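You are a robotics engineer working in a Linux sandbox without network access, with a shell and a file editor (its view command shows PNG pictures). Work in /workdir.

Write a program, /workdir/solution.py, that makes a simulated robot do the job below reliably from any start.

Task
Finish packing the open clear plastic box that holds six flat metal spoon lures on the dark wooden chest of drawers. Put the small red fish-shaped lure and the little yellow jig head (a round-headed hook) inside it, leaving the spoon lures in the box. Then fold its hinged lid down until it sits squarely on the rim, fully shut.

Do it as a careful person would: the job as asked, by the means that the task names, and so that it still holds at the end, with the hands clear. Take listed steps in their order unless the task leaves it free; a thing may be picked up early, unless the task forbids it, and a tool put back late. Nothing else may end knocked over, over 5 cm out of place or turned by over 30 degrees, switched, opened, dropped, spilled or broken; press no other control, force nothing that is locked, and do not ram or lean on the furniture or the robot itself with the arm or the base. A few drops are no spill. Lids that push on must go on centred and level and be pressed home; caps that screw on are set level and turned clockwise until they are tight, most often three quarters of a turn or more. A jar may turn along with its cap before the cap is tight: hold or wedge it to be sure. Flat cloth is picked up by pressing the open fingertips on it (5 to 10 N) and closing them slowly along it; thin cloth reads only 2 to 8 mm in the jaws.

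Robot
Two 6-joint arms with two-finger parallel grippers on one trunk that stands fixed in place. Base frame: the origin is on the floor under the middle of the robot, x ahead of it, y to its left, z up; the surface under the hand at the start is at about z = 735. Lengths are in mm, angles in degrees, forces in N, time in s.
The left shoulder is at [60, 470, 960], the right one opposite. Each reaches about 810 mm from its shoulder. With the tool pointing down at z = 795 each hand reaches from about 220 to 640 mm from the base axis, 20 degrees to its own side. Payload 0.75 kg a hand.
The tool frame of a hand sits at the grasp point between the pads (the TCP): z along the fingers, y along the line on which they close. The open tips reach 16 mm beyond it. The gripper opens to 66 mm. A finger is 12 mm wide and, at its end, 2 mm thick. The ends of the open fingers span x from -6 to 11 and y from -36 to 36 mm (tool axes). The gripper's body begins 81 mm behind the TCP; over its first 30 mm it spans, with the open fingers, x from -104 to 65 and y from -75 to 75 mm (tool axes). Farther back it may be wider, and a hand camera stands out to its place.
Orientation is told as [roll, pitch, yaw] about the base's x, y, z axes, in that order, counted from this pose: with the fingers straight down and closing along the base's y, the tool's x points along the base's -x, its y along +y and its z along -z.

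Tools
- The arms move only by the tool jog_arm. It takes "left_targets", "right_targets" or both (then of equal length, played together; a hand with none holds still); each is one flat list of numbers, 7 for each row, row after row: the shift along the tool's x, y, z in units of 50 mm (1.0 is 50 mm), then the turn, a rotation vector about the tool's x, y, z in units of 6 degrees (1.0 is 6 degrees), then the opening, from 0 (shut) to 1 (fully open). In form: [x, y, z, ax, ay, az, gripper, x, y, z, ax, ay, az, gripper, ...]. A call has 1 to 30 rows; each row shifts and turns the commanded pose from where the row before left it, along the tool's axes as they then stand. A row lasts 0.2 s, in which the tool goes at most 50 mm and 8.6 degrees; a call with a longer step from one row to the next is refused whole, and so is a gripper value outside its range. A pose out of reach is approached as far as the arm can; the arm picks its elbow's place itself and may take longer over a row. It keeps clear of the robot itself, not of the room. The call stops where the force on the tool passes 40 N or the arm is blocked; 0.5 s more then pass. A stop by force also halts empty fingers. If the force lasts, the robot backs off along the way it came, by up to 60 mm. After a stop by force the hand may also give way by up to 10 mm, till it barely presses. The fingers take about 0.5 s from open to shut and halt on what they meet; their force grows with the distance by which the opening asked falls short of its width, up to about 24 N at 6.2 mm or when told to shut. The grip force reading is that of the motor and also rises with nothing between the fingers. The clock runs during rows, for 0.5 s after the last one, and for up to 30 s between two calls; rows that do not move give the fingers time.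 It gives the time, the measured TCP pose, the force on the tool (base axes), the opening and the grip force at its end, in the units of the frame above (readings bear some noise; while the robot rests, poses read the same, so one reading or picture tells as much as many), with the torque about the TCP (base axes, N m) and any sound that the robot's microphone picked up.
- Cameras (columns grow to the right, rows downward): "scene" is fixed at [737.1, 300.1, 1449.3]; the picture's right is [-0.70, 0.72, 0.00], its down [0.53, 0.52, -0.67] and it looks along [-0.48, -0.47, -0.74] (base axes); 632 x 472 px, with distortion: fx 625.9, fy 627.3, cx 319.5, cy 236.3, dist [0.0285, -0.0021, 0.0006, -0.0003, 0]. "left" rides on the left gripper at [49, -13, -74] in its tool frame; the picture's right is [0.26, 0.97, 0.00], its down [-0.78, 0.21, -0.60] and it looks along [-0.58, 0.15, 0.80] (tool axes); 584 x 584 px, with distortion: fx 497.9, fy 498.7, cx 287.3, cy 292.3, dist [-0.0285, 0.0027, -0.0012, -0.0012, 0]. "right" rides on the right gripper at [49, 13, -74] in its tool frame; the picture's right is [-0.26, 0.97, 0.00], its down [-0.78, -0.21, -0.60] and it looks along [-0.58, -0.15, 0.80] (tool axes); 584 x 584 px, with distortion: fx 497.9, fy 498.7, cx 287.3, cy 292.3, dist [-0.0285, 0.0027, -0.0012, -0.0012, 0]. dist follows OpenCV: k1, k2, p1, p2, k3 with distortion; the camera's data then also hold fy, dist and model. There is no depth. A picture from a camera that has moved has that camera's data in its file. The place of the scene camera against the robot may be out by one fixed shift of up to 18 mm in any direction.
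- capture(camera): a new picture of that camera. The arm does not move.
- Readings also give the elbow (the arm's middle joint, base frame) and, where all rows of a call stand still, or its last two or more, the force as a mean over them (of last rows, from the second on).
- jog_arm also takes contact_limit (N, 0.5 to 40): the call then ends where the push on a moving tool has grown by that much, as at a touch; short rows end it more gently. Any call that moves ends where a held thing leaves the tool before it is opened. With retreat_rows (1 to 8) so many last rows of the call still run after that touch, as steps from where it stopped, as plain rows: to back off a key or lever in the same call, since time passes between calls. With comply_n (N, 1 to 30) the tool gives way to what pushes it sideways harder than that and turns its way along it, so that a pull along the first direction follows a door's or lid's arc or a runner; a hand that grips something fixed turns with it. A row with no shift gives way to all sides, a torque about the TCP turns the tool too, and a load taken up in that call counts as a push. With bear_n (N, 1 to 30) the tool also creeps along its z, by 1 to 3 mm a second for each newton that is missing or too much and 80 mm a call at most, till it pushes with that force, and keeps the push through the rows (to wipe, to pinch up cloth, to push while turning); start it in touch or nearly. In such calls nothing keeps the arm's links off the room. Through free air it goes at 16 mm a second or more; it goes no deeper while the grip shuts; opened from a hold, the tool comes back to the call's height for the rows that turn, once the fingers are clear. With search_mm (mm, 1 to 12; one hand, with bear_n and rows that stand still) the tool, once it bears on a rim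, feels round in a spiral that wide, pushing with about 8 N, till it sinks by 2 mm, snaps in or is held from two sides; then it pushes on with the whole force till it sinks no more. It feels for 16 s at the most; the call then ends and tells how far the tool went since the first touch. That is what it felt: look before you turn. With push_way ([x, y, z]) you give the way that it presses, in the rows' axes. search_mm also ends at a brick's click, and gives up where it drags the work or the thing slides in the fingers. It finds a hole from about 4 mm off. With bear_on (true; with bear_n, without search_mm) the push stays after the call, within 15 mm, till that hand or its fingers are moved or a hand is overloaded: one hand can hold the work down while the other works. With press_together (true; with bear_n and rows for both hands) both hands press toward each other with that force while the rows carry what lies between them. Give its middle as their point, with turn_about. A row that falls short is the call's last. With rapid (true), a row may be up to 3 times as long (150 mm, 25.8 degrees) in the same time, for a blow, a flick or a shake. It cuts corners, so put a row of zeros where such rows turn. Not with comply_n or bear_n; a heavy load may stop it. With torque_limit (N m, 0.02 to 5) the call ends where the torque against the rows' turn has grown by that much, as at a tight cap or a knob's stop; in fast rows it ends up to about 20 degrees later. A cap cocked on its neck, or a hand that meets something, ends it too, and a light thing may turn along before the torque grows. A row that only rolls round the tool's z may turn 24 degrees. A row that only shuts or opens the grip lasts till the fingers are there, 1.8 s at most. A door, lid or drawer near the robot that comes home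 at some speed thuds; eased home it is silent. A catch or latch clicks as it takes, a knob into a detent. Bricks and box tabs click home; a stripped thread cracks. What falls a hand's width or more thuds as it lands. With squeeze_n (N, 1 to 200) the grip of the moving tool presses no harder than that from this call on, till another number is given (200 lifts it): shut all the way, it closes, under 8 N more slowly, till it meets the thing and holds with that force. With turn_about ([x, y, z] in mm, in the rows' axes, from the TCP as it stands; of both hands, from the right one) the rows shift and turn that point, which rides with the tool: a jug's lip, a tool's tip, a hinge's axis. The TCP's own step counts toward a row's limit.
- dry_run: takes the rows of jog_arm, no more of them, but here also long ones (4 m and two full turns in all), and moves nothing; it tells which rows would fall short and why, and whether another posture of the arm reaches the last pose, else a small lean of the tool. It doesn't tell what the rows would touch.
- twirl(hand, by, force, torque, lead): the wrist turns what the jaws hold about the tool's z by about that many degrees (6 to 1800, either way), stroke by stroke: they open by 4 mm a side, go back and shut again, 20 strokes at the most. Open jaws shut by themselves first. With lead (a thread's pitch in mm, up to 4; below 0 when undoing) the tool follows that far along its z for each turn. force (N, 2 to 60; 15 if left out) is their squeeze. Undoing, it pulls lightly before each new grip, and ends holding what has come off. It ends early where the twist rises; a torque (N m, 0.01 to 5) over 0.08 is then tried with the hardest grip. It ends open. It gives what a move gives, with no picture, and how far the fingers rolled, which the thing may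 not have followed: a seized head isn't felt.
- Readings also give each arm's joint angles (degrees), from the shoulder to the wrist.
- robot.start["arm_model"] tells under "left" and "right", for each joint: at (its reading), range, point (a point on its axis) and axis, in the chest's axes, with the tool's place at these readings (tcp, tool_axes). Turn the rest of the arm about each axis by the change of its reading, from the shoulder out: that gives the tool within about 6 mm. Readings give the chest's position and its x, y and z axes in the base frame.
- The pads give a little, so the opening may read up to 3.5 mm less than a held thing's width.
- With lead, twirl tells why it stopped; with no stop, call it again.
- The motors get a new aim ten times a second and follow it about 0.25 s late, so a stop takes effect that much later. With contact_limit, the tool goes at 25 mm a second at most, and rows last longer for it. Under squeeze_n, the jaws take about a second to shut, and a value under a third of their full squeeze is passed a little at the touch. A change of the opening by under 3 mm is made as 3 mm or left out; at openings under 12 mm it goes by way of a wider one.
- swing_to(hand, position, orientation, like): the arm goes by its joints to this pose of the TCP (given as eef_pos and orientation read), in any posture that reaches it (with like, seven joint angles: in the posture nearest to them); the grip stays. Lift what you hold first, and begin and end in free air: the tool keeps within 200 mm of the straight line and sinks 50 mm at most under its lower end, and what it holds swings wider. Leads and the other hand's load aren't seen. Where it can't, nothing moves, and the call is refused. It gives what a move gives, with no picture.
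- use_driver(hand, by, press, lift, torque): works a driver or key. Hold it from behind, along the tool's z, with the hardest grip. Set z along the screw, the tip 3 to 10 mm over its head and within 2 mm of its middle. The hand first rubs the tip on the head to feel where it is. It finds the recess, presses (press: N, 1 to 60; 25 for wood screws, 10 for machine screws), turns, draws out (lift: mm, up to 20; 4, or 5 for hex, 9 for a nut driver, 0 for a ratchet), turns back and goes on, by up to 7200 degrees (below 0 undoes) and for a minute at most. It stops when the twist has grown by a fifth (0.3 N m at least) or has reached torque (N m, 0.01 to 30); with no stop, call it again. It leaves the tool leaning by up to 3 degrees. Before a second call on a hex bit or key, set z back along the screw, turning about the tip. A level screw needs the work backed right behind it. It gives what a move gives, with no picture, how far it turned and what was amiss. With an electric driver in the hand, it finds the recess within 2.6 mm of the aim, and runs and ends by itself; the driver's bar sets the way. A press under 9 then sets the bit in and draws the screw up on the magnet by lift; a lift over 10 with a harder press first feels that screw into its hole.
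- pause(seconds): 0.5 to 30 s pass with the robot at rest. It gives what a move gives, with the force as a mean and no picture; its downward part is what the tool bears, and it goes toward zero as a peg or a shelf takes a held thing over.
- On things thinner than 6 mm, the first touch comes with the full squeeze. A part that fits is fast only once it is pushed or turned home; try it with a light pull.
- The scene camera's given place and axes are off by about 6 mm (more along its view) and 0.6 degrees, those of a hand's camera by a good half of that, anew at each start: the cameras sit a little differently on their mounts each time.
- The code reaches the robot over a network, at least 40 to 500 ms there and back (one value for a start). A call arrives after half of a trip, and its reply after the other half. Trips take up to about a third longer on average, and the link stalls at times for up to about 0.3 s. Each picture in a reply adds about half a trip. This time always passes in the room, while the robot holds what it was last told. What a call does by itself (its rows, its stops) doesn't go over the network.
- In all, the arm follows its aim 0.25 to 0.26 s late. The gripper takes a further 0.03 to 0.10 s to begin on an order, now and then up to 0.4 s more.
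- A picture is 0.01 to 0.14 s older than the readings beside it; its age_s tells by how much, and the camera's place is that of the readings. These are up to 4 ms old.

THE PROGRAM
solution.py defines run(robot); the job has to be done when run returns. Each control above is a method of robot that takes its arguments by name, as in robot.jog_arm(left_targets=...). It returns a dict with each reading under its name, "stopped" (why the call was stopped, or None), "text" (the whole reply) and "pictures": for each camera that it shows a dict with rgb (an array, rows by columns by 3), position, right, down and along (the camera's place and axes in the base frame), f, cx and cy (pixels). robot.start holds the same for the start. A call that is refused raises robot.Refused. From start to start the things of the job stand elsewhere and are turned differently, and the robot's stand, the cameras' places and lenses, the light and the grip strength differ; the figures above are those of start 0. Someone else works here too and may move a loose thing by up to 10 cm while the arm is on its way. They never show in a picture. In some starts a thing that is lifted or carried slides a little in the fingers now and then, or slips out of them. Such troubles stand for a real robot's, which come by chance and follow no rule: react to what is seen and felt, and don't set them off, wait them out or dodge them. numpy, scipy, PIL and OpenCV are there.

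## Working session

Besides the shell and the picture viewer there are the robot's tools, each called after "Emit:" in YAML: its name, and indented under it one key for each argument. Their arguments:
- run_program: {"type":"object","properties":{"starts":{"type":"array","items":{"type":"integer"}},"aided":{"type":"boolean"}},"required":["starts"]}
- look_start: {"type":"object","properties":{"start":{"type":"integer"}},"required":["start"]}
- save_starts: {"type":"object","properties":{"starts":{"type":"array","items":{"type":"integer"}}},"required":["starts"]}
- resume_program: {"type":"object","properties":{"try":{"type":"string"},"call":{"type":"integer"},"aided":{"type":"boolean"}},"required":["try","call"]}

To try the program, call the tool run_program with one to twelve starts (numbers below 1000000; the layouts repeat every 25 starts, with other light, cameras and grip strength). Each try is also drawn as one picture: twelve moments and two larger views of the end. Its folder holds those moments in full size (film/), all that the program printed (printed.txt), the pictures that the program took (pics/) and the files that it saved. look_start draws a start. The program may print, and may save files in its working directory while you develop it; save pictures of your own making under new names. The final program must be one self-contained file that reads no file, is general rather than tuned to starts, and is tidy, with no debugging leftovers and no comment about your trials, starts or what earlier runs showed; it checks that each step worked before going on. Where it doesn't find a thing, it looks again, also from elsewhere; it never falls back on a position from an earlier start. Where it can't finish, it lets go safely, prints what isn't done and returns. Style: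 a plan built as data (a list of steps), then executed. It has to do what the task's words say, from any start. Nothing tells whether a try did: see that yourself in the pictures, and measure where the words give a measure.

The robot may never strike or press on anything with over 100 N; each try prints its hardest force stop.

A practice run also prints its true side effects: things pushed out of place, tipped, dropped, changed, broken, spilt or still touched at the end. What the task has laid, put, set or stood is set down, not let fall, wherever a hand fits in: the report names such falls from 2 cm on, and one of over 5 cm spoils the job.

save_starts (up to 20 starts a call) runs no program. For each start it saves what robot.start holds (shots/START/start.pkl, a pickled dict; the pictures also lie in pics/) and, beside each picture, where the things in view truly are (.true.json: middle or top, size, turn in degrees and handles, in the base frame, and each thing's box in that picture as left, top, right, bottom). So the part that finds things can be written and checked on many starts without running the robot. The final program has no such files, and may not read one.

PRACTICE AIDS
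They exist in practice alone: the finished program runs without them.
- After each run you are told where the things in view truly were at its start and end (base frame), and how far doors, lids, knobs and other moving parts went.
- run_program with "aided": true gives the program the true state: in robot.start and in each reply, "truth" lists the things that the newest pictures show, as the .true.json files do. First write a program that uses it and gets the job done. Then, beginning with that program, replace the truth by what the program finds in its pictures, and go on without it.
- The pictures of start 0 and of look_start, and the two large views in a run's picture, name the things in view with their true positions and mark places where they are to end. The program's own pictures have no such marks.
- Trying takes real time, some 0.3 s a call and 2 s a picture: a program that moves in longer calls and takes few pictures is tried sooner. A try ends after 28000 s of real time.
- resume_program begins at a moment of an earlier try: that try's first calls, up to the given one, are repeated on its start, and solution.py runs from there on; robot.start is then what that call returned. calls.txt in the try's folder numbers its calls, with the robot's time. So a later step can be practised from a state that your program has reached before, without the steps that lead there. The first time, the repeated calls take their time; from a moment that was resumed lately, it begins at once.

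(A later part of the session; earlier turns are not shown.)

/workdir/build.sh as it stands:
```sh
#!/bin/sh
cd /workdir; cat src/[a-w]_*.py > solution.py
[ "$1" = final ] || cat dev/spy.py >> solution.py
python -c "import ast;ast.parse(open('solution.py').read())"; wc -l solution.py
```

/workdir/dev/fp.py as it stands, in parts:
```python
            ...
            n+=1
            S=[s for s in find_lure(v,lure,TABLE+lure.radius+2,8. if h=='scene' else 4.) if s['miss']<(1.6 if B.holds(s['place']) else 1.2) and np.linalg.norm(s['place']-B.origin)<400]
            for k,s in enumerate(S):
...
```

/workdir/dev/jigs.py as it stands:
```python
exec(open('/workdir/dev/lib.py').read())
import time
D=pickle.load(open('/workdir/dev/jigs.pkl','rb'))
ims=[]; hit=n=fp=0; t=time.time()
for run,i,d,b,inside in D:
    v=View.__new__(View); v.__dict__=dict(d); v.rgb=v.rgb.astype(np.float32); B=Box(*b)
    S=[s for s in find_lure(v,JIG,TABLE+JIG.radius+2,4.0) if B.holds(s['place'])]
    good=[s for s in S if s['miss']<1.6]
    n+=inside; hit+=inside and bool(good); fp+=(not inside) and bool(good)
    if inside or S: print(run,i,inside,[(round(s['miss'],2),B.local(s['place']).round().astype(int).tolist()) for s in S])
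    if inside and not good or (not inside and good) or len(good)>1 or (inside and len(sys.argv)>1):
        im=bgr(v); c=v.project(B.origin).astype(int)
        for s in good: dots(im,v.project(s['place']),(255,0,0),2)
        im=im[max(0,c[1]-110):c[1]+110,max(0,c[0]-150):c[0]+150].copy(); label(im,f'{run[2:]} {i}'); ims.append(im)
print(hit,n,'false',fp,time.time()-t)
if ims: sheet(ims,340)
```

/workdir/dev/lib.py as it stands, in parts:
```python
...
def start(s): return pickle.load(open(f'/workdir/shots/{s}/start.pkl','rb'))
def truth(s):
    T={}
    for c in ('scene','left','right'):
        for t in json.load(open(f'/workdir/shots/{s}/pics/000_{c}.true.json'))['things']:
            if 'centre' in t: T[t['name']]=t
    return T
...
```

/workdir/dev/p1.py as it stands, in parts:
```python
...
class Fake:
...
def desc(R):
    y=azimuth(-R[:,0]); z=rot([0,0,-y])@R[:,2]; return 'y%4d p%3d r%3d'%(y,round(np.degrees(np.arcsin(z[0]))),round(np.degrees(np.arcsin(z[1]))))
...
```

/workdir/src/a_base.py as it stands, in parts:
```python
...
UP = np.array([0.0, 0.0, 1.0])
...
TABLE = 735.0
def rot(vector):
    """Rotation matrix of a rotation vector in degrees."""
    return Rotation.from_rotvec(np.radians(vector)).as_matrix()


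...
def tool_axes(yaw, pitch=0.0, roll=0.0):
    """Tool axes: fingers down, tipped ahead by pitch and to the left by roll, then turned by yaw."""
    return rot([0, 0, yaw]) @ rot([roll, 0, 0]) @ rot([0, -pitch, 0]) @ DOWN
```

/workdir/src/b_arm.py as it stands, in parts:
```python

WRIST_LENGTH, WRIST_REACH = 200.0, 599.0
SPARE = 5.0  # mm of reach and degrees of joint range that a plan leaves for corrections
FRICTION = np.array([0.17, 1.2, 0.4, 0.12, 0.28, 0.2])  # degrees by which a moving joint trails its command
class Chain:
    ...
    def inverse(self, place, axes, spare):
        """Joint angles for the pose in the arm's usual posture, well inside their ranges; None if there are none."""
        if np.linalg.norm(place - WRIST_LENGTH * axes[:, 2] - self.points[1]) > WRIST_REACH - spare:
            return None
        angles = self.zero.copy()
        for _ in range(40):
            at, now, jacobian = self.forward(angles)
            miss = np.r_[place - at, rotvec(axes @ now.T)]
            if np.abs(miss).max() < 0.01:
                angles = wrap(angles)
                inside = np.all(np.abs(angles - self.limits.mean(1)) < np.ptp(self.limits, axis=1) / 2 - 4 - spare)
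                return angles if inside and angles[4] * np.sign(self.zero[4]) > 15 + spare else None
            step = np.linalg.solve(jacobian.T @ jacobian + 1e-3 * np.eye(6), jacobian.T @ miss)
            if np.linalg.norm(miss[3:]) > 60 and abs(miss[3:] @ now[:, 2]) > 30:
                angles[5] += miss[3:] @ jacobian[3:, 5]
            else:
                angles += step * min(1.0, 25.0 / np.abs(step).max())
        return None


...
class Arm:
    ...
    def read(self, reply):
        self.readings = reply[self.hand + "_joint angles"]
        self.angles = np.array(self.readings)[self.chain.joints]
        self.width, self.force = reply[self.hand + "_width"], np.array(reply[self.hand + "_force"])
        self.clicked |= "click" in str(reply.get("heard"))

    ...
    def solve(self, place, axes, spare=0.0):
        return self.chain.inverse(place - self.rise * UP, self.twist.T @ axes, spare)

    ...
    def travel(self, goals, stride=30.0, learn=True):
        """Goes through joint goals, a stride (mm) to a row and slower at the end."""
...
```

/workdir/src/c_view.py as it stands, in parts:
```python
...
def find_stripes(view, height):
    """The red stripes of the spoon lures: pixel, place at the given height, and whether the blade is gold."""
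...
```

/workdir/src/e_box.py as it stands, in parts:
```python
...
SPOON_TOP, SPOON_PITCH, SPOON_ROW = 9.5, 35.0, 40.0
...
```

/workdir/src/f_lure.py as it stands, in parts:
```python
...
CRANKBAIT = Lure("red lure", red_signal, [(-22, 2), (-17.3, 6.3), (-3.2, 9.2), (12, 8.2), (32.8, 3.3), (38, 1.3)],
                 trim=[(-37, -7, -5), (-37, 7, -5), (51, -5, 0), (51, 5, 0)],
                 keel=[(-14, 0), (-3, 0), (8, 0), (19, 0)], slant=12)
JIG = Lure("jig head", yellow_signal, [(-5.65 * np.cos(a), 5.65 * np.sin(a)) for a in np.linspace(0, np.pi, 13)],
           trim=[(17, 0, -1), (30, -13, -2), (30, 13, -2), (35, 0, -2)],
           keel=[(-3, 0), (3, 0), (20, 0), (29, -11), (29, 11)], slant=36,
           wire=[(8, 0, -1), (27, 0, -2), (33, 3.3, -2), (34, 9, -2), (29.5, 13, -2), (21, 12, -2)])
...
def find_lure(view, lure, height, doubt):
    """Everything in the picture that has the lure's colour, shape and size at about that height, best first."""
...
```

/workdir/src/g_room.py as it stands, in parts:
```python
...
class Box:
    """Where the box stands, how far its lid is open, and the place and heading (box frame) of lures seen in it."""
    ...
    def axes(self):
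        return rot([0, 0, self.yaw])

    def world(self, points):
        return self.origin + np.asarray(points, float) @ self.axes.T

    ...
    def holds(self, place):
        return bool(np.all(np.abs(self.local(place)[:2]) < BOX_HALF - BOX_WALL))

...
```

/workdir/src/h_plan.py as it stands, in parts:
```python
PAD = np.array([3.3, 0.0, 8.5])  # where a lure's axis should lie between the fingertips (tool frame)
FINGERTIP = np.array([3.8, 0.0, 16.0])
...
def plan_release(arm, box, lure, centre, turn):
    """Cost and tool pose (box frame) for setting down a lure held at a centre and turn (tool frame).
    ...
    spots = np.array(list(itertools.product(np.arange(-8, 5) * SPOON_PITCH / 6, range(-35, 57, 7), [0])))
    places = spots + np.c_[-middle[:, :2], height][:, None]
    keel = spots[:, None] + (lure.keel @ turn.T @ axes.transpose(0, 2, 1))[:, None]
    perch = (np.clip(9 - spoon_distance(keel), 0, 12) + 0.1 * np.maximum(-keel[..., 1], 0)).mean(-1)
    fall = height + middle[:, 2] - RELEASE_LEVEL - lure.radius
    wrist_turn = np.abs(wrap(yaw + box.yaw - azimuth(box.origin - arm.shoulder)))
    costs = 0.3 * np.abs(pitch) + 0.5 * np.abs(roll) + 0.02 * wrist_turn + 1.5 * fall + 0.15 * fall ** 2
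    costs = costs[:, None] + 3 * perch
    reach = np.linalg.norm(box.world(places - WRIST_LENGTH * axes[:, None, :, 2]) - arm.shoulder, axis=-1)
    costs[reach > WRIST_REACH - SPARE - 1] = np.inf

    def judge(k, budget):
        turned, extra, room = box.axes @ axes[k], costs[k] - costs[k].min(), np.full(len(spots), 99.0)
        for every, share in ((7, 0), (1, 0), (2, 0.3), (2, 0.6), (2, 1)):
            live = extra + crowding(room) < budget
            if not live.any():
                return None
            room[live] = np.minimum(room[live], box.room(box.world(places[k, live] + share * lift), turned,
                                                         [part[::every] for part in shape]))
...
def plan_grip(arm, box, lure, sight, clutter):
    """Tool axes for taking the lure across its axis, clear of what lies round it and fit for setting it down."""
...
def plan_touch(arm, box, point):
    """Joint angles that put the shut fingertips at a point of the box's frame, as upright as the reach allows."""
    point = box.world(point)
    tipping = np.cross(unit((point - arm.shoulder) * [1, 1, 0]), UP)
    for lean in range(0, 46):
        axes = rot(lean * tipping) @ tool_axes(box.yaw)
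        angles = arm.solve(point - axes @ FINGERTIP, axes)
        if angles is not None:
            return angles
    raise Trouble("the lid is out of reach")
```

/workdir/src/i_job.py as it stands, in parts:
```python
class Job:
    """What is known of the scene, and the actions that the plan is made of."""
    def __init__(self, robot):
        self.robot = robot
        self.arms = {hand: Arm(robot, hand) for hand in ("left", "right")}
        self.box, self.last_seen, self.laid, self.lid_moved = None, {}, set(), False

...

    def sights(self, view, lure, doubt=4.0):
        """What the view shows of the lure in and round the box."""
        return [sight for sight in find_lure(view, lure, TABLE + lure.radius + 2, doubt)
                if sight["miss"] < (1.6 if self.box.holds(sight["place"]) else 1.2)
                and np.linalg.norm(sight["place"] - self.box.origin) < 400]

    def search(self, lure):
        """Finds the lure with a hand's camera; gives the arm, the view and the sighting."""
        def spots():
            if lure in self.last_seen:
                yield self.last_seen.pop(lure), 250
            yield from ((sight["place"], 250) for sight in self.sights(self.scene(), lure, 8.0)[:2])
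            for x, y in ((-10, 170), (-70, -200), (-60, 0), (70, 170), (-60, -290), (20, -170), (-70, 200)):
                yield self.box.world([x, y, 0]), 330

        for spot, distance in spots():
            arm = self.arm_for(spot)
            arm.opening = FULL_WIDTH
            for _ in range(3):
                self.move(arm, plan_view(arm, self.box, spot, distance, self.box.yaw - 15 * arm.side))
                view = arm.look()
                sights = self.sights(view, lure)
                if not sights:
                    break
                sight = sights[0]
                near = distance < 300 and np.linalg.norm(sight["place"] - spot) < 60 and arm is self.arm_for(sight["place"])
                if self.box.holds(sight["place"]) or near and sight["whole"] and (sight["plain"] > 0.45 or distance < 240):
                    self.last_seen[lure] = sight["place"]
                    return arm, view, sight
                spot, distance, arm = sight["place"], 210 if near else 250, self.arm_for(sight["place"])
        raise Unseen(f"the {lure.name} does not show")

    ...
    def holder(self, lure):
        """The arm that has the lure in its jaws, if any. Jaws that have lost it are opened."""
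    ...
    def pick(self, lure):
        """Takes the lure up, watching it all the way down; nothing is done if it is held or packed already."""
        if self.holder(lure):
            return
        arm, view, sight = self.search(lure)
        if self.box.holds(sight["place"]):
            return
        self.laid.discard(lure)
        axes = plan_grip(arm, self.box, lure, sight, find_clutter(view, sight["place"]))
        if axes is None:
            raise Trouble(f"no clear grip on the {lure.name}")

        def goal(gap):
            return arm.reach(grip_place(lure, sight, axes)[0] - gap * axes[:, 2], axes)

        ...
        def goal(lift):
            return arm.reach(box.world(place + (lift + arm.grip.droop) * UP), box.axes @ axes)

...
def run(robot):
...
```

```bash
cd /workdir && python - <<'E'
p='src/i_job.py'; s=open(p).read()
a=s.index('    def sights(self'); b=s.index('    def search(self')
s=s[:a]+'''    def sights(self, view, lure, doubt=4.0):
        """What the view shows of the lure round the box and, once it has been lifted, in it."""
        box, along = self.box, np.outer(np.arange(-18, 8, 5), self.box.axes[:, 1])
        blades = [stripe["place"] + along for stripe in find_stripes(view, TABLE + SPOON_TOP) if stripe["gold"]]

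        def believable(sight):
            if not box.holds(sight["place"]):
                return sight["miss"] < 1.2 and np.linalg.norm(sight["place"] - box.origin) < 400
            glint = any(np.linalg.norm(blade - sight["place"], axis=1).min() < 9 for blade in blades)
            return sight["miss"] < 1.6 and lure in self.lifted and not glint

        return list(filter(believable, find_lure(view, lure, TABLE + lure.radius + 2, doubt)))

'''+s[b:]
s=s.replace("self.box, self.last_seen, self.laid, self.lid_moved = None, {}, set(), False","self.box, self.last_seen, self.lid_moved = None, {}, False\n        self.lifted, self.laid = set(), set()")
s=s.replace('''        if self.holder(lure):
            arm.travel([goal(25)], 8, learn=False)''','''        if self.holder(lure):
            self.lifted.add(lure)
            arm.travel([goal(25)], 8, learn=False)''')
open(p,'w').write(s)
p='dev/jigs.py'; s=open(p).read()
s=s.replace("S=[s for s in find_lure(v,JIG,TABLE+JIG.radius+2,4.0) if B.holds(s['place'])]","J=Job.__new__(Job); J.box=B; J.lifted={JIG}; S=[s for s in J.sights(v,JIG) if B.holds(s['place'])]")
open(p,'w').write(s)
p='dev/fp.py'; s=open(p).read()
s=s.replace("S=[s for s in find_lure(v,lure,TABLE+lure.radius+2,8. if h=='scene' else 4.) if s['miss']<(1.6 if B.holds(s['place']) else 1.2) and np.linalg.norm(s['place']-B.origin)<400]","J=Job.__new__(Job); J.box=B; J.lifted={JIG,CRANKBAIT}; S=J.sights(v,lure,8. if h=='scene' else 4.)")
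open(p,'w').write(s)
E
python dev/jigs.py | tail -1; python dev/fp.py 013 014 015; cat dev/p1.py
```

```text
33 33 false 0 6.177197456359863
013_start14  [36 l confirm_box y#0 m1.49 p0.29 IN [-23  12 -17]]
013_start5  [21 s scene r#0 m0.93 p1.00  [ 129 -330   10]] [21 s scene y#1 m1.06 p0.07  [331 -10   7]] [50 s scene r#1 m0.85 p1.00  [ 132 -335   10]]
013_start6  [21 s scene y#1 m0.76 p0.00  [348 -59   8]]
013_start8  [46 s scene y#1 m0.99 p0.00  [ -50 -117    8]]
013_start9  [36 l confirm_box y#0 m1.45 p0.22 IN [-21 -26 -18]]
014_start11  [21 s scene r#1 m0.99 p1.00  [ 138 -315    8]] [21 s scene y#1 m0.98 p0.26 IN [ 29 -41   7]] [21 s scene y#2 m1.15 p0.27 IN [ 30 -15   9]] [62 s scene r#0 m0.64 p1.00  [ 143 -312   13]] [62 s scene y#1 m0.98 p0.27 IN [ 33 -45   7]]
014_start15  [54 s scene y#1 m1.03 p0.13  [348 -40   7]]
014_start7  [37 l confirm_box y#0 m1.38 p0.23 IN [-15 -35 -16]]
015_start15  [44 s scene y#1 m1.03 p0.13  [348 -39   7]]
015_start18  [21 s scene y#0 m0.53 p0.06  [-138 -156    8]] [51 s scene y#0 m0.53 p0.06  [-130 -160    8]]
015_start19  [79 r search y#1 m0.95 p0.06 IN [ 39 -50   7]]
015_start20  [37 l confirm_box y#0 m1.45 p0.17 IN [-10 -18 -19]]
015_start24  [21 s scene y#1 m0.61 p0.00  [360 -65   7]]
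904 looks 20 false
exec(open('/workdir/dev/lib.py').read())
import time
class Fake:
    def __init__(s,st): s.start=st
def desc(R):
    y=azimuth(-R[:,0]); z=rot([0,0,-y])@R[:,2]; return 'y%4d p%3d r%3d'%(y,round(np.degrees(np.arcsin(z[0]))),round(np.degrees(np.arcsin(z[1]))))
for s in range(25):
    T=truth(s); job=Job(Fake(start(s))); c=T['clear lure box']['centre']; box=Box([c[0],c[1],735],10,100); out='%2d %d %4d'%(s,c[0],c[1])
    for lure,name,h in ((CRANKBAIT,'red crankbait','left'),(JIG,'yellow jig head','right')):
        arm=job.arms[h]; t=T[name]; sight=dict(place=np.array(t['centre'])+rot([0,0,t['yaw']])@([-8,0,0] if lure is CRANKBAIT else [-14,-4,1]),yaw=t['yaw'])
        t0=time.time(); R=plan_grip(arm,box,lure,sight,(np.zeros((0,3)),np.zeros(0))); t1=time.time()
        if R is None: out+=' NOGRIP'; continue
        p,back=grip_place(lure,sight,R); turn=R.T@rot([0,0,sight['yaw']]); body=PAD+lure.body@turn.T; r0=box.room(p,R,hand_shape(arm,lure.opening)); arm.grip=Grip(lure,PAD,turn,None,0)
        P=plan_release(arm,box,lure,PAD,turn)[1]; t2=time.time()
        if P is None: out+=' NOREL'; continue
        arm.angles=raised(arm,p,R,735+88); arm.width=arm.opening=2*lure.radius
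        route=plan_route(arm,box,arm.solve(box.world(P[0]+62*UP),box.axes@P[1])); t3=time.time()
        out+=' | %s r%2.0f -> %s %s r%.0f top %d %.1fs'%(desc(R),r0,np.round(P[0]+P[1]@PAD).astype(int),desc(P[1]),box.room(box.world(P[0]),box.axes@P[1],hand_shape(arm,lure.release,arm.load)),max(arm.pose(q)[0][2] for q in route)-735,t3-t0)
        box.packed[lure]=(P[0]+P[1]@PAD)*[1,1,0]+[0,0,15],azimuth(P[1]@turn[:,0])
    print(out)
```

```bash
cd /workdir && python dev/p1.py
```

```text
 0 485  -90 | y -15 p 16 r  0 r 0 -> [-18  35  38] y  90 p-30 r  0 r4 top 117 14.1s | y  48 p  0 r  0 r 9 -> [-18 -35  18] y -89 p  0 r  0 r2 top 88 0.5s
 1 385  -90 | y  19 p -8 r  0 r 8 -> [-18  14  22] y -89 p 18 r  0 r-0 top 117 5.5s | y  59 p  0 r  0 r 6 -> [23 -7 19] y-170 p-24 r  0 r1 top 87 1.3s
 2 485  -90 | y -43 p 16 r  0 r22 -> [-18  35  38] y  90 p-30 r  0 r4 top 105 14.2s | y  49 p  0 r  0 r74 -> [-18 -35  18] y  89 p  0 r  0 r2 top 87 0.4s
 3 385  -90 | y   5 p  8 r -5 r 5 -> [-6  7 22] y-168 p -5 r 18 r0 top 118 3.6s | y  57 p  0 r  0 r 9 -> [-18  42  18] y -89 p  0 r  0 r2 top 88 0.3s
 4 485  -90 | y-152 p  0 r  5 r 5 -> [18 35 33] y -76 p 35 r 11 r-1 top 103 14.8s | y 112 p  0 r  0 r57 -> [-12   0  18] y-180 p-12 r  0 r9 top 87 0.3s
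 5 435  -90 | y 166 p  0 r  0 r14 -> [-18  28  26] y -90 p 24 r  0 r0 top 97 11.9s | y  98 p  0 r  0 r47 -> [-18 -35  18] y  89 p  0 r  0 r1 top 87 0.5s
 6 435 -140 | y-131 p -8 r  0 r10 -> [18 42 36] y -76 p 35 r 11 r-2 top 106 12.5s | y -12 p  0 r  0 r32 -> [-12  -7  18] y-180 p-12 r  0 r9 top 87 0.3s
 7 435  -90 | y-167 p  0 r  0 r17 -> [-18  28  26] y -90 p 24 r  0 r0 top 97 14.4s | y -59 p  0 r  0 r60 -> [-18 -35  18] y  89 p  0 r  0 r1 top 87 0.6s
 8 435  -90 | y 135 p-16 r -5 r14 -> [18 42 24] y -85 p 16 r 19 r-0 top 118 11.7s | y  86 p  0 r  0 r47 -> [-18 -21  18] y -89 p  0 r  0 r2 top 88 0.5s
 9 435  -90 | y -10 p  0 r -5 r 8 -> [-12   0  23] y 157 p-21 r 20 r-1 top 117 14.1s | y -12 p  0 r  0 r11 -> [-18  42  18] y  89 p  0 r  0 r2 top 88 0.4s
10 435  -90 | y -93 p  0 r  0 r10 -> [-18  28  26] y -90 p 24 r  0 r0 top 97 15.9s | y -64 p  0 r  0 r58 -> [-18 -35  18] y  89 p  0 r  0 r1 top 87 0.5s
11 385  -90 | y -71 p -8 r  0 r21 -> [-18  14  22] y -89 p 18 r  0 r-0 top 93 8.1s | y  82 p  0 r  0 r56 -> [18 35 21] y -81 p  5 r 18 r-0 top 91 2.4s
12 435  -90 | y  64 p  0 r  0 r48 -> [-18  28  26] y -90 p 24 r  0 r0 top 97 19.6s | y  53 p  0 r  0 r48 -> [-18 -35  18] y -89 p  0 r  0 r1 top 88 0.6s
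13 435  -90 | y -75 p  0 r  0 r13 -> [-18  28  26] y -90 p 24 r  0 r0 top 97 17.2s | y  85 p  0 r  0 r51 -> [-18 -35  18] y  89 p  0 r  0 r1 top 87 0.5s
14 435 -140 | y 112 p-16 r  0 r59 -> [-18  42  38] y -80 p 30 r  0 r1 top 109 10.7s | y  -9 p  0 r  0 r 8 -> [-18 -14  18] y 150 p  0 r  0 r2 top 88 0.4s
15 485  -90 | y  31 p  0 r  0 r25 -> [18 35 33] y -76 p 35 r 11 r-2 top 103 19.0s | y  65 p  0 r  0 r 8 -> [-18  21  18] y  89 p  0 r  0 r1 top 87 0.3s
16 435  -90 | y-165 p  0 r  0 r27 -> [-18  28  26] y -90 p 24 r  0 r0 top 97 16.1s | y  68 p  0 r  0 r38 -> [-18 -35  18] y -89 p  0 r  0 r1 top 88 0.6s
17 435  -90 | y -53 p  0 r  0 r11 -> [18 42 23] y -85 p 16 r 19 r-1 top 93 16.2s | y -15 p  0 r  0 r 9 -> [-18  14  18] y  89 p  0 r  0 r2 top 88 0.4s
18 435  -90 | y 159 p  0 r  0 r 9 -> [-18  28  26] y -90 p 24 r  0 r0 top 147 10.1s | y   9 p  0 r  0 r17 -> [-18 -35  18] y  89 p  0 r  0 r1 top 87 0.5s
19 435  -90 | y 133 p-15 r 10 r 4 -> [18 42 24] y -85 p 16 r 19 r-0 top 117 6.9s | y  15 p  0 r  0 r46 -> [-18 -21  18] y  89 p  0 r  0 r2 top 87 0.3s
20 435  -90 | y  42 p  0 r  0 r17 -> [-18  28  26] y -90 p 24 r  0 r0 top 97 19.1s | y  15 p  0 r  0 r19 -> [-18 -35  18] y  89 p  0 r  0 r1 top 87 0.5s
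21 435 -140 NOREL | y  81 p  0 r  0 r47 -> [-18  42  18] y  89 p  0 r  0 r2 top 88 0.3s
22 485  -90 | y 151 p -8 r  0 r16 -> [-18  28  37] y -89 p 36 r  0 r1 top 117 8.9s | y  25 p  0 r  0 r19 -> [-18 -35  18] y -89 p  0 r  0 r1 top 87 0.5s
23 435  -90 | y -41 p 16 r  0 r18 -> [-18  21  25] y  90 p-24 r  0 r-0 top 118 15.4s | y  37 p  0 r  0 r41 -> [23  0 19] y-180 p-30 r  0 r2 top 87 1.2s
24 385  -90 | y-151 p  0 r  5 r 9 -> [-18  14  23] y -89 p 18 r  0 r0 top 94 6.7s | y  34 p  0 r  0 r 8 -> [23  7 19] y 160 p-24 r  0 r1 top 87 1.0s
```

```bash
cd /workdir && python - <<'E'
p='src/b_arm.py'; s=open(p).read()
s=s.replace("200.0, 599.0","200.0, 601.0")
open(p,'w').write(s)
p='src/h_plan.py'; s=open(p).read()
s=s.replace('''    reach = np.linalg.norm(box.world(places - WRIST_LENGTH * axes[:, None, :, 2]) - arm.shoulder, axis=-1)
    costs[reach > WRIST_REACH - SPARE - 1] = np.inf
''','''    wrists = box.world(places - WRIST_LENGTH * axes[:, None, :, 2]) - arm.rise * UP
    for end in (-7 * UP, lift):
        costs[np.linalg.norm(wrists + end - arm.shoulder, axis=-1) > WRIST_REACH - SPARE] = np.inf
''')
s=s.replace("angles = arm.solve(point - axes @ FINGERTIP, axes)","angles = arm.solve(point - axes @ FINGERTIP, axes, SPARE / 2)")
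open(p,'w').write(s)
E
cat > /tmp/t.py <<'E'
import cProfile,pstats
src=open('/workdir/dev/p1.py').read().replace('range(25)','(0,12,21)')
cProfile.run(src,'/tmp/prof'); pstats.Stats('/tmp/prof').sort_stats('cumtime').print_stats(14)
E
python /tmp/t.py | cut -c1-190; uptime
```

```text
 0 485  -90 | y -15 p 16 r  0 r 0 -> [-18  35  38] y  90 p-30 r  0 r4 top 117 17.7s | y  48 p  0 r  0 r 9 -> [-18 -35  18] y -89 p  0 r  0 r2 top 88 0.6s
12 435  -90 | y  64 p  0 r  0 r48 -> [-18  28  26] y -90 p 24 r  0 r0 top 97 25.1s | y  53 p  0 r  0 r48 -> [-18 -35  18] y -89 p  0 r  0 r1 top 88 0.7s
21 435 -140 NOREL | y  81 p  0 r  0 r47 -> [-18  42  18] y  89 p  0 r  0 r2 top 88 0.3s
Thu Dec 31 21:03:14 2026    /tmp/prof

         21474538 function calls (21456530 primitive calls) in 53.624 seconds

   Ordered by: cumulative time
   List reduced from 2552 to 14 due to restriction <14>

   ncalls  tottime  percall  cumtime  percall filename:lineno(function)
    524/1    0.007    0.000   53.631   53.631 {built-in method builtins.exec}
    44/12    0.063    0.001   51.301    4.275 /workdir/src/h_plan.py:9(cheapest)
       38    2.466    0.065   47.597    1.253 /workdir/src/h_plan.py:41(plan_release)
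        6    0.006    0.001   47.098    7.850 /workdir/src/h_plan.py:96(plan_grip)
     2076    0.030    0.000   47.080    0.023 /workdir/src/h_plan.py:104(judge)
       35    0.025    0.001   42.405    1.212 /workdir/src/h_plan.py:100(release_cost)
    23826    0.970    0.000   42.063    0.002 /workdir/src/h_plan.py:64(judge)
    49748    8.720    0.000   24.061    0.000 /workdir/src/g_room.py:62(room)
     8666    0.054    0.000   19.495    0.002 /workdir/src/b_arm.py:99(solve)
     8666    1.128    0.000   19.440    0.002 /workdir/src/b_arm.py:35(inverse)
    13578    0.018    0.000   15.798    0.001 /workdir/src/h_plan.py:75(<genexpr>)
     6793    0.007    0.000   15.797    0.002 {built-in method builtins.all}
   200787    3.243    0.000   11.488    0.000 /workdir/src/g_room.py:9(block_distance)
    63519    6.287    0.000   11.119    0.000 /workdir/src/b_arm.py:22(forward)


 21:03:14 up  2:40,  0 users,  load average: 0.98, 0.87, 0.55
```

```bash
cd /workdir && cat > /tmp/t.py <<'E'
exec(open('/workdir/dev/p1.py').read().split('for s in range')[0])
for s in (21,0,12):
  T=truth(s); job=Job(Fake(start(s))); c=T['clear lure box']['centre']; box=Box([c[0],c[1],735],10,100); arm=job.arms['left']; lure=CRANKBAIT
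  for flip in (0,180):
    for pitch in (-24,-16,-8,0,8,16,24):
        t=time.time(); turn=tool_axes(flip,pitch).T; c,P=plan_release(arm,box,lure,PAD,turn)
        if P is None: print(s,flip,pitch,'none',time.time()-t); continue
        q=arm.solve(box.world(P[0]),box.axes@P[1])
        print(s,flip,pitch,'%.0f'%c,desc(P[1]),np.round(P[0]+P[1]@PAD),'tilt %.0f'%np.degrees(np.arcsin((P[1]@turn)[2,0])),q.round(),'%.1fs'%(time.time()-t))
  t=T['red crankbait']; sight=dict(place=np.array(t['centre'])+rot([0,0,t['yaw']])@[-8,0,0],yaw=t['yaw'])
  R=plan_grip(arm,box,lure,sight,(np.zeros((0,3)),np.zeros(0))); print(desc(R),t['yaw'],t['centre'])
E
python /tmp/t.py
```

```text
21 0 -24 none 0.7571671009063721
21 0 -16 none 0.6820545196533203
21 0 -8 none 0.7278895378112793
21 0 0 none 0.8961372375488281
21 0 8 none 1.064359188079834
21 0 16 123 y  89 p-36 r  0 [-18.  35.  41.] tilt -52 [ 54.  59.  55.  26.  36. 137.] 1.0s
21 0 24 146 y  89 p-36 r  0 [-18.  35.  43.] tilt -60 [ 54.  59.  55.  26.  36. 137.] 1.2s
21 180 -24 142 y -89 p 36 r  0 [-18.  35.  43.] tilt -60 [ 54.  60.  52.  25.  38. -41.] 1.0s
21 180 -16 121 y -89 p 36 r  0 [-18.  35.  41.] tilt -52 [ 54.  60.  52.  25.  37. -42.] 0.9s
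21 180 -8 114 y -76 p 35 r 11 [18. 42. 37.] tilt -43 [ 58.  59.  54. -12.  30.   3.] 0.9s
21 180 0 none 0.7819700241088867
21 180 8 none 0.7120590209960938
21 180 16 none 0.7577040195465088
21 180 24 none 0.8715670108795166
y 106 p-16 r  0 106.0 [467.0, 49.0, 744.0]
0 0 -24 98 y -86 p 35 r 11 [12. 28. 30.] tilt 59 [ 49.  60.  55.  10.  29. -31.] 1.2s
0 0 -16 102 y -86 p 35 r 11 [ 6. 28. 28.] tilt 51 [ 50.  60.  56.  10.  28. -30.] 1.2s
0 0 -8 none 1.300335168838501
0 0 0 none 1.4736661911010742
0 0 8 none 1.6714601516723633
0 0 16 102 y  90 p-30 r  0 [-18.  35.  38.] tilt -46 [ 48.  60.  50.  22.  45. 136.] 1.1s
0 0 24 111 y 100 p-24 r  0 [-18.  42.  39.] tilt -48 [ 50.  60.  48.  11.  49. 154.] 0.9s
0 180 -24 114 y -93 p 23 r 10 [-18.  42.  39.] tilt -47 [ 51.  59.  50.   6.  46. -34.] 1.0s
0 180 -16 112 y -80 p 26 r 21 [18. 42. 37.] tilt -43 [ 54.  60.  53. -21.  37.   2.] 1.2s
0 180 -8 98 y -89 p 36 r  0 [-18.  28.  37.] tilt -44 [ 48.  60.  53.  30.  40. -51.] 1.3s
0 180 0 96 y -76 p 35 r 11 [18. 35. 33.] tilt -35 [ 51.  59.  57.  -4.  28. -10.] 1.3s
0 180 8 101 y -86 p 35 r 11 [ 6. 28. 29.] tilt -28 [ 50.  59.  56.  10.  28. -30.] 1.2s
0 180 16 none 1.286299467086792
0 180 24 none 1.447385549545288
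y -15 p 16 r  0 -15.0 [444.0, 38.0, 744.0]
12 0 -24 48 y -85 p 16 r 19 [18. 42. 26.] tilt 40 [ 57.  60.  51. -17.  48.  -6.] 1.7s
12 0 -16 44 y -85 p 16 r 19 [18. 42. 24.] tilt 32 [ 57.  60.  51. -17.  48.  -6.] 1.6s
12 0 -8 42 y -85 p 16 r 19 [18. 42. 23.] tilt 25 [ 57.  60.  51. -17.  48.  -6.] 1.4s
12 0 0 43 y -85 p 16 r 19 [18. 42. 23.] tilt 17 [ 57.  60.  51. -17.  48.  -6.] 1.1s
12 0 8 45 y -85 p 16 r 19 [18. 42. 23.] tilt 10 [ 57.  60.  51. -17.  48.  -6.] 0.8s
12 0 16 46 y -85 p 16 r 19 [18. 42. 23.] tilt 2 [ 57.  60.  51. -17.  48.  -6.] 0.7s
12 0 24 47 y -87 p 21 r 20 [18. 35. 23.] tilt 0 [ 57.  58.  58. -17.  38.  -6.] 0.7s
12 180 -24 45 y 157 p-21 r 20 [-12.   0.  23.] tilt -0 [  58.   60.   54.   -3.   37. -137.] 1.1s
12 180 -16 45 y 157 p-21 r 20 [-12.   0.  23.] tilt 8 [  58.   60.   54.   -3.   37. -137.] 1.1s
12 180 -8 45 y 157 p-21 r 20 [-12.   0.  23.] tilt 15 [  58.   60.   54.   -3.   37. -137.] 1.3s
12 180 0 39 y -90 p 24 r  0 [-18.  28.  26.] tilt -24 [ 53.  59.  52.  14.  48. -34.] 1.5s
12 180 8 42 y 157 p-21 r 20 [-12.   0.  24.] tilt 30 [  58.   60.   54.   -3.   37. -137.] 1.3s
12 180 16 41 y  90 p-24 r  0 [-18.  21.  25.] tilt 40 [ 53.  60.  52.  14.  48. 146.] 1.2s
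12 180 24 44 y  90 p-24 r  0 [-18.  21.  28.] tilt 48 [ 53.  60.  52.  14.  48. 146.] 1.2s
y  64 p  0 r  0 -116.0 [373.0, 105.0, 744.0]
```

```bash
cd /workdir && python - <<'E'
p='src/b_arm.py'; s=open(p).read()
s=s.replace("SPARE = 5.0  # mm of reach and degrees of joint range that a plan leaves for corrections","END_ZONE = np.array([4, 2, 4, 4, 4, 4])  # degrees kept free at the ends of the joints' ranges\nSPARE = 5.0  # mm of reach that a plan leaves for corrections; the end zones widen with it")
s=s.replace("                inside = np.all(np.abs(angles - self.limits.mean(1)) < np.ptp(self.limits, axis=1) / 2 - 4 - spare)\n",
"                inside = np.all(np.abs(angles[:, None] - self.limits).T > END_ZONE * (1 + spare / 4))\n                inside &= np.all((self.limits[:, 0] < angles) & (angles < self.limits[:, 1]))\n")
s=s.replace('''                inside = np.all(np.abs(angles[:, None] - self.limits).T > END_ZONE * (1 + spare / 4))
                inside &= np.all((self.limits[:, 0] < angles) & (angles < self.limits[:, 1]))
''','''                slack = np.minimum(angles - self.limits[:, 0], self.limits[:, 1] - angles)
                inside = np.all(slack > END_ZONE * (1 + spare / 4))
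''')
s=s.replace("np.sign(self.zero[4]) > 15 + spare else","np.sign(self.zero[4]) > 14 + spare else")
open(p,'w').write(s)
E
python dev/p1.py
```

```text
 0 485  -90 | y 161 p-24 r  0 r 4 -> [23 28 23] y  89 p-26 r-21 r-0 top 118 7.7s | y  48 p  0 r  0 r 9 -> [-18  35  18] y  89 p  0 r  0 r2 top 88 0.3s
 1 385  -90 | y  19 p  0 r  0 r 8 -> [-18  42  19] y -90 p  6 r  0 r1 top 89 1.3s | y  59 p  0 r  0 r 6 -> [12  0 19] y 160 p-18 r  0 r3 top 87 0.7s
 2 485  -90 | y -43 p 16 r  0 r22 -> [18 28 24] y -90 p 26 r 21 r-3 top 94 7.4s | y  49 p  0 r  0 r74 -> [-12   0  18] y-180 p-12 r  0 r7 top 87 0.3s
 3 385  -90 | y   5 p  8 r -5 r 5 -> [-18  42  19] y -90 p  6 r  0 r1 top 117 1.6s | y  57 p  0 r  0 r 9 -> [12  7 19] y 170 p-18 r  0 r1 top 88 0.8s
 4 485  -90 | y-152 p  0 r  5 r 5 -> [23 28 24] y  89 p-26 r-21 r-0 top 117 7.8s | y 112 p  0 r  0 r57 -> [-18  42  18] y  89 p  0 r  0 r2 top 87 0.3s
 5 435  -90 | y 166 p  0 r  0 r14 -> [-18  42  19] y  90 p-12 r  0 r0 top 88 3.1s | y  98 p  0 r  0 r47 -> [23 -7 19] y 150 p-30 r  0 r3 top 87 0.9s
 6 435 -140 | y  40 p  0 r  0 r17 -> [-18  35  30] y  90 p-30 r  0 r-0 top 97 9.2s | y -12 p  0 r  0 r32 -> [-18 -35  18] y -89 p  0 r  0 r2 top 87 0.5s
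 7 435  -90 | y-167 p  0 r  0 r17 -> [-18  42  19] y  90 p-12 r  0 r0 top 88 4.0s | y -59 p  0 r  0 r60 -> [23 -7 19] y 150 p-30 r  0 r3 top 116 1.2s
 8 435  -90 | y 135 p-16 r -5 r14 -> [-18  42  19] y  90 p-12 r  0 r-1 top 88 2.2s | y  86 p  0 r  0 r47 -> [-18 -28  18] y -89 p  0 r  0 r2 top 88 0.5s
 9 435  -90 | y -10 p  0 r -5 r 8 -> [-18  42  19] y  90 p-12 r  0 r0 top 117 3.2s | y -12 p  0 r  0 r11 -> [-18 -35  18] y  89 p  0 r  0 r0 top 88 0.7s
10 435  -90 | y -93 p  0 r  0 r10 -> [-18  42  19] y  90 p-12 r  0 r0 top 88 2.9s | y -64 p  0 r  0 r58 -> [23 -7 19] y 150 p-30 r  0 r3 top 116 1.1s
11 385  -90 | y -71 p  0 r  0 r26 -> [-18  42  19] y -90 p  6 r  0 r1 top 89 2.2s | y  82 p  0 r  0 r56 -> [-18 -35  18] y  90 p-12 r  0 r0 top 87 1.0s
12 435  -90 | y  64 p  0 r  0 r48 -> [-18  42  19] y  90 p-12 r  0 r0 top 88 4.6s | y  53 p  0 r  0 r48 -> [18  7 19] y 170 p-24 r  0 r3 top 88 0.7s
13 435  -90 | y -75 p  0 r  0 r13 -> [-18  42  19] y  90 p-12 r  0 r0 top 88 3.4s | y  85 p  0 r  0 r51 -> [23 -7 19] y 150 p-30 r  0 r3 top 87 0.9s
14 435 -140 | y -68 p  0 r  0 r23 -> [-18  35  30] y  90 p-30 r  0 r-0 top 97 8.4s | y  -9 p  0 r  0 r 8 -> [-18 -35  18] y  89 p  0 r  0 r2 top 88 0.5s
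15 485  -90 | y  31 p 16 r  0 r16 -> [-18  42  25] y  90 p-24 r  0 r-1 top 117 9.7s | y  65 p  0 r  0 r 8 -> [18  7 19] y 170 p-24 r  0 r3 top 87 0.7s
16 435  -90 | y-165 p  0 r  0 r27 -> [-18  42  19] y  90 p-12 r  0 r0 top 88 3.7s | y  68 p  0 r  0 r38 -> [18  7 19] y 170 p-24 r  0 r3 top 88 0.8s
17 435  -90 | y -58 p -8 r  0 r11 -> [-18  42  19] y  90 p-12 r  0 r-1 top 88 3.4s | y -15 p  0 r  0 r 9 -> [-18 -14  18] y-180 p -6 r  0 r6 top 88 0.4s
18 435  -90 | y 159 p  0 r  0 r 9 -> [-18  42  19] y  90 p-12 r  0 r0 top 147 2.8s | y   9 p  0 r  0 r17 -> [23 -7 19] y 150 p-30 r  0 r3 top 87 0.9s
19 435  -90 | y 133 p-15 r 10 r 4 -> [-18  42  19] y  90 p-12 r  0 r-0 top 117 1.2s | y  15 p  0 r  0 r46 -> [-18 -14  18] y 150 p  0 r  0 r2 top 87 0.4s
20 435  -90 | y  42 p  0 r  0 r17 -> [-18  42  19] y  90 p-12 r  0 r0 top 88 4.0s | y  15 p  0 r  0 r19 -> [23 -7 19] y 150 p-30 r  0 r3 top 87 0.9s
21 435 -140 | y -73 p 24 r  0 r-0 -> [-18  35  29] y  90 p-30 r  0 r-1 top 118 8.1s | y  81 p  0 r  0 r47 -> [23 -7 19] y 160 p-30 r  0 r2 top 88 1.5s
22 485  -90 | y 151 p -8 r  0 r16 -> [23 28 23] y  89 p-26 r-21 r-0 top 117 6.8s | y  25 p  0 r  0 r19 -> [-18  35  18] y  89 p  0 r  0 r2 top 87 0.4s
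23 435  -90 | y -41 p 16 r  0 r18 -> [-12   7  23] y 173 p-11 r 18 r7 top 92 4.9s | y  37 p  0 r  0 r41 -> [-18  42  18] y  89 p  0 r  0 r2 top 87 0.3s
24 385  -90 | y  24 p  8 r  0 r 9 -> [-18  42  19] y -90 p  6 r  0 r0 top 89 2.4s | y  34 p  0 r  0 r 8 -> [12  7 19] y 170 p-18 r  0 r1 top 87 1.1s
```

```bash
cd /workdir && ./build.sh
```

```text
1351 solution.py
```

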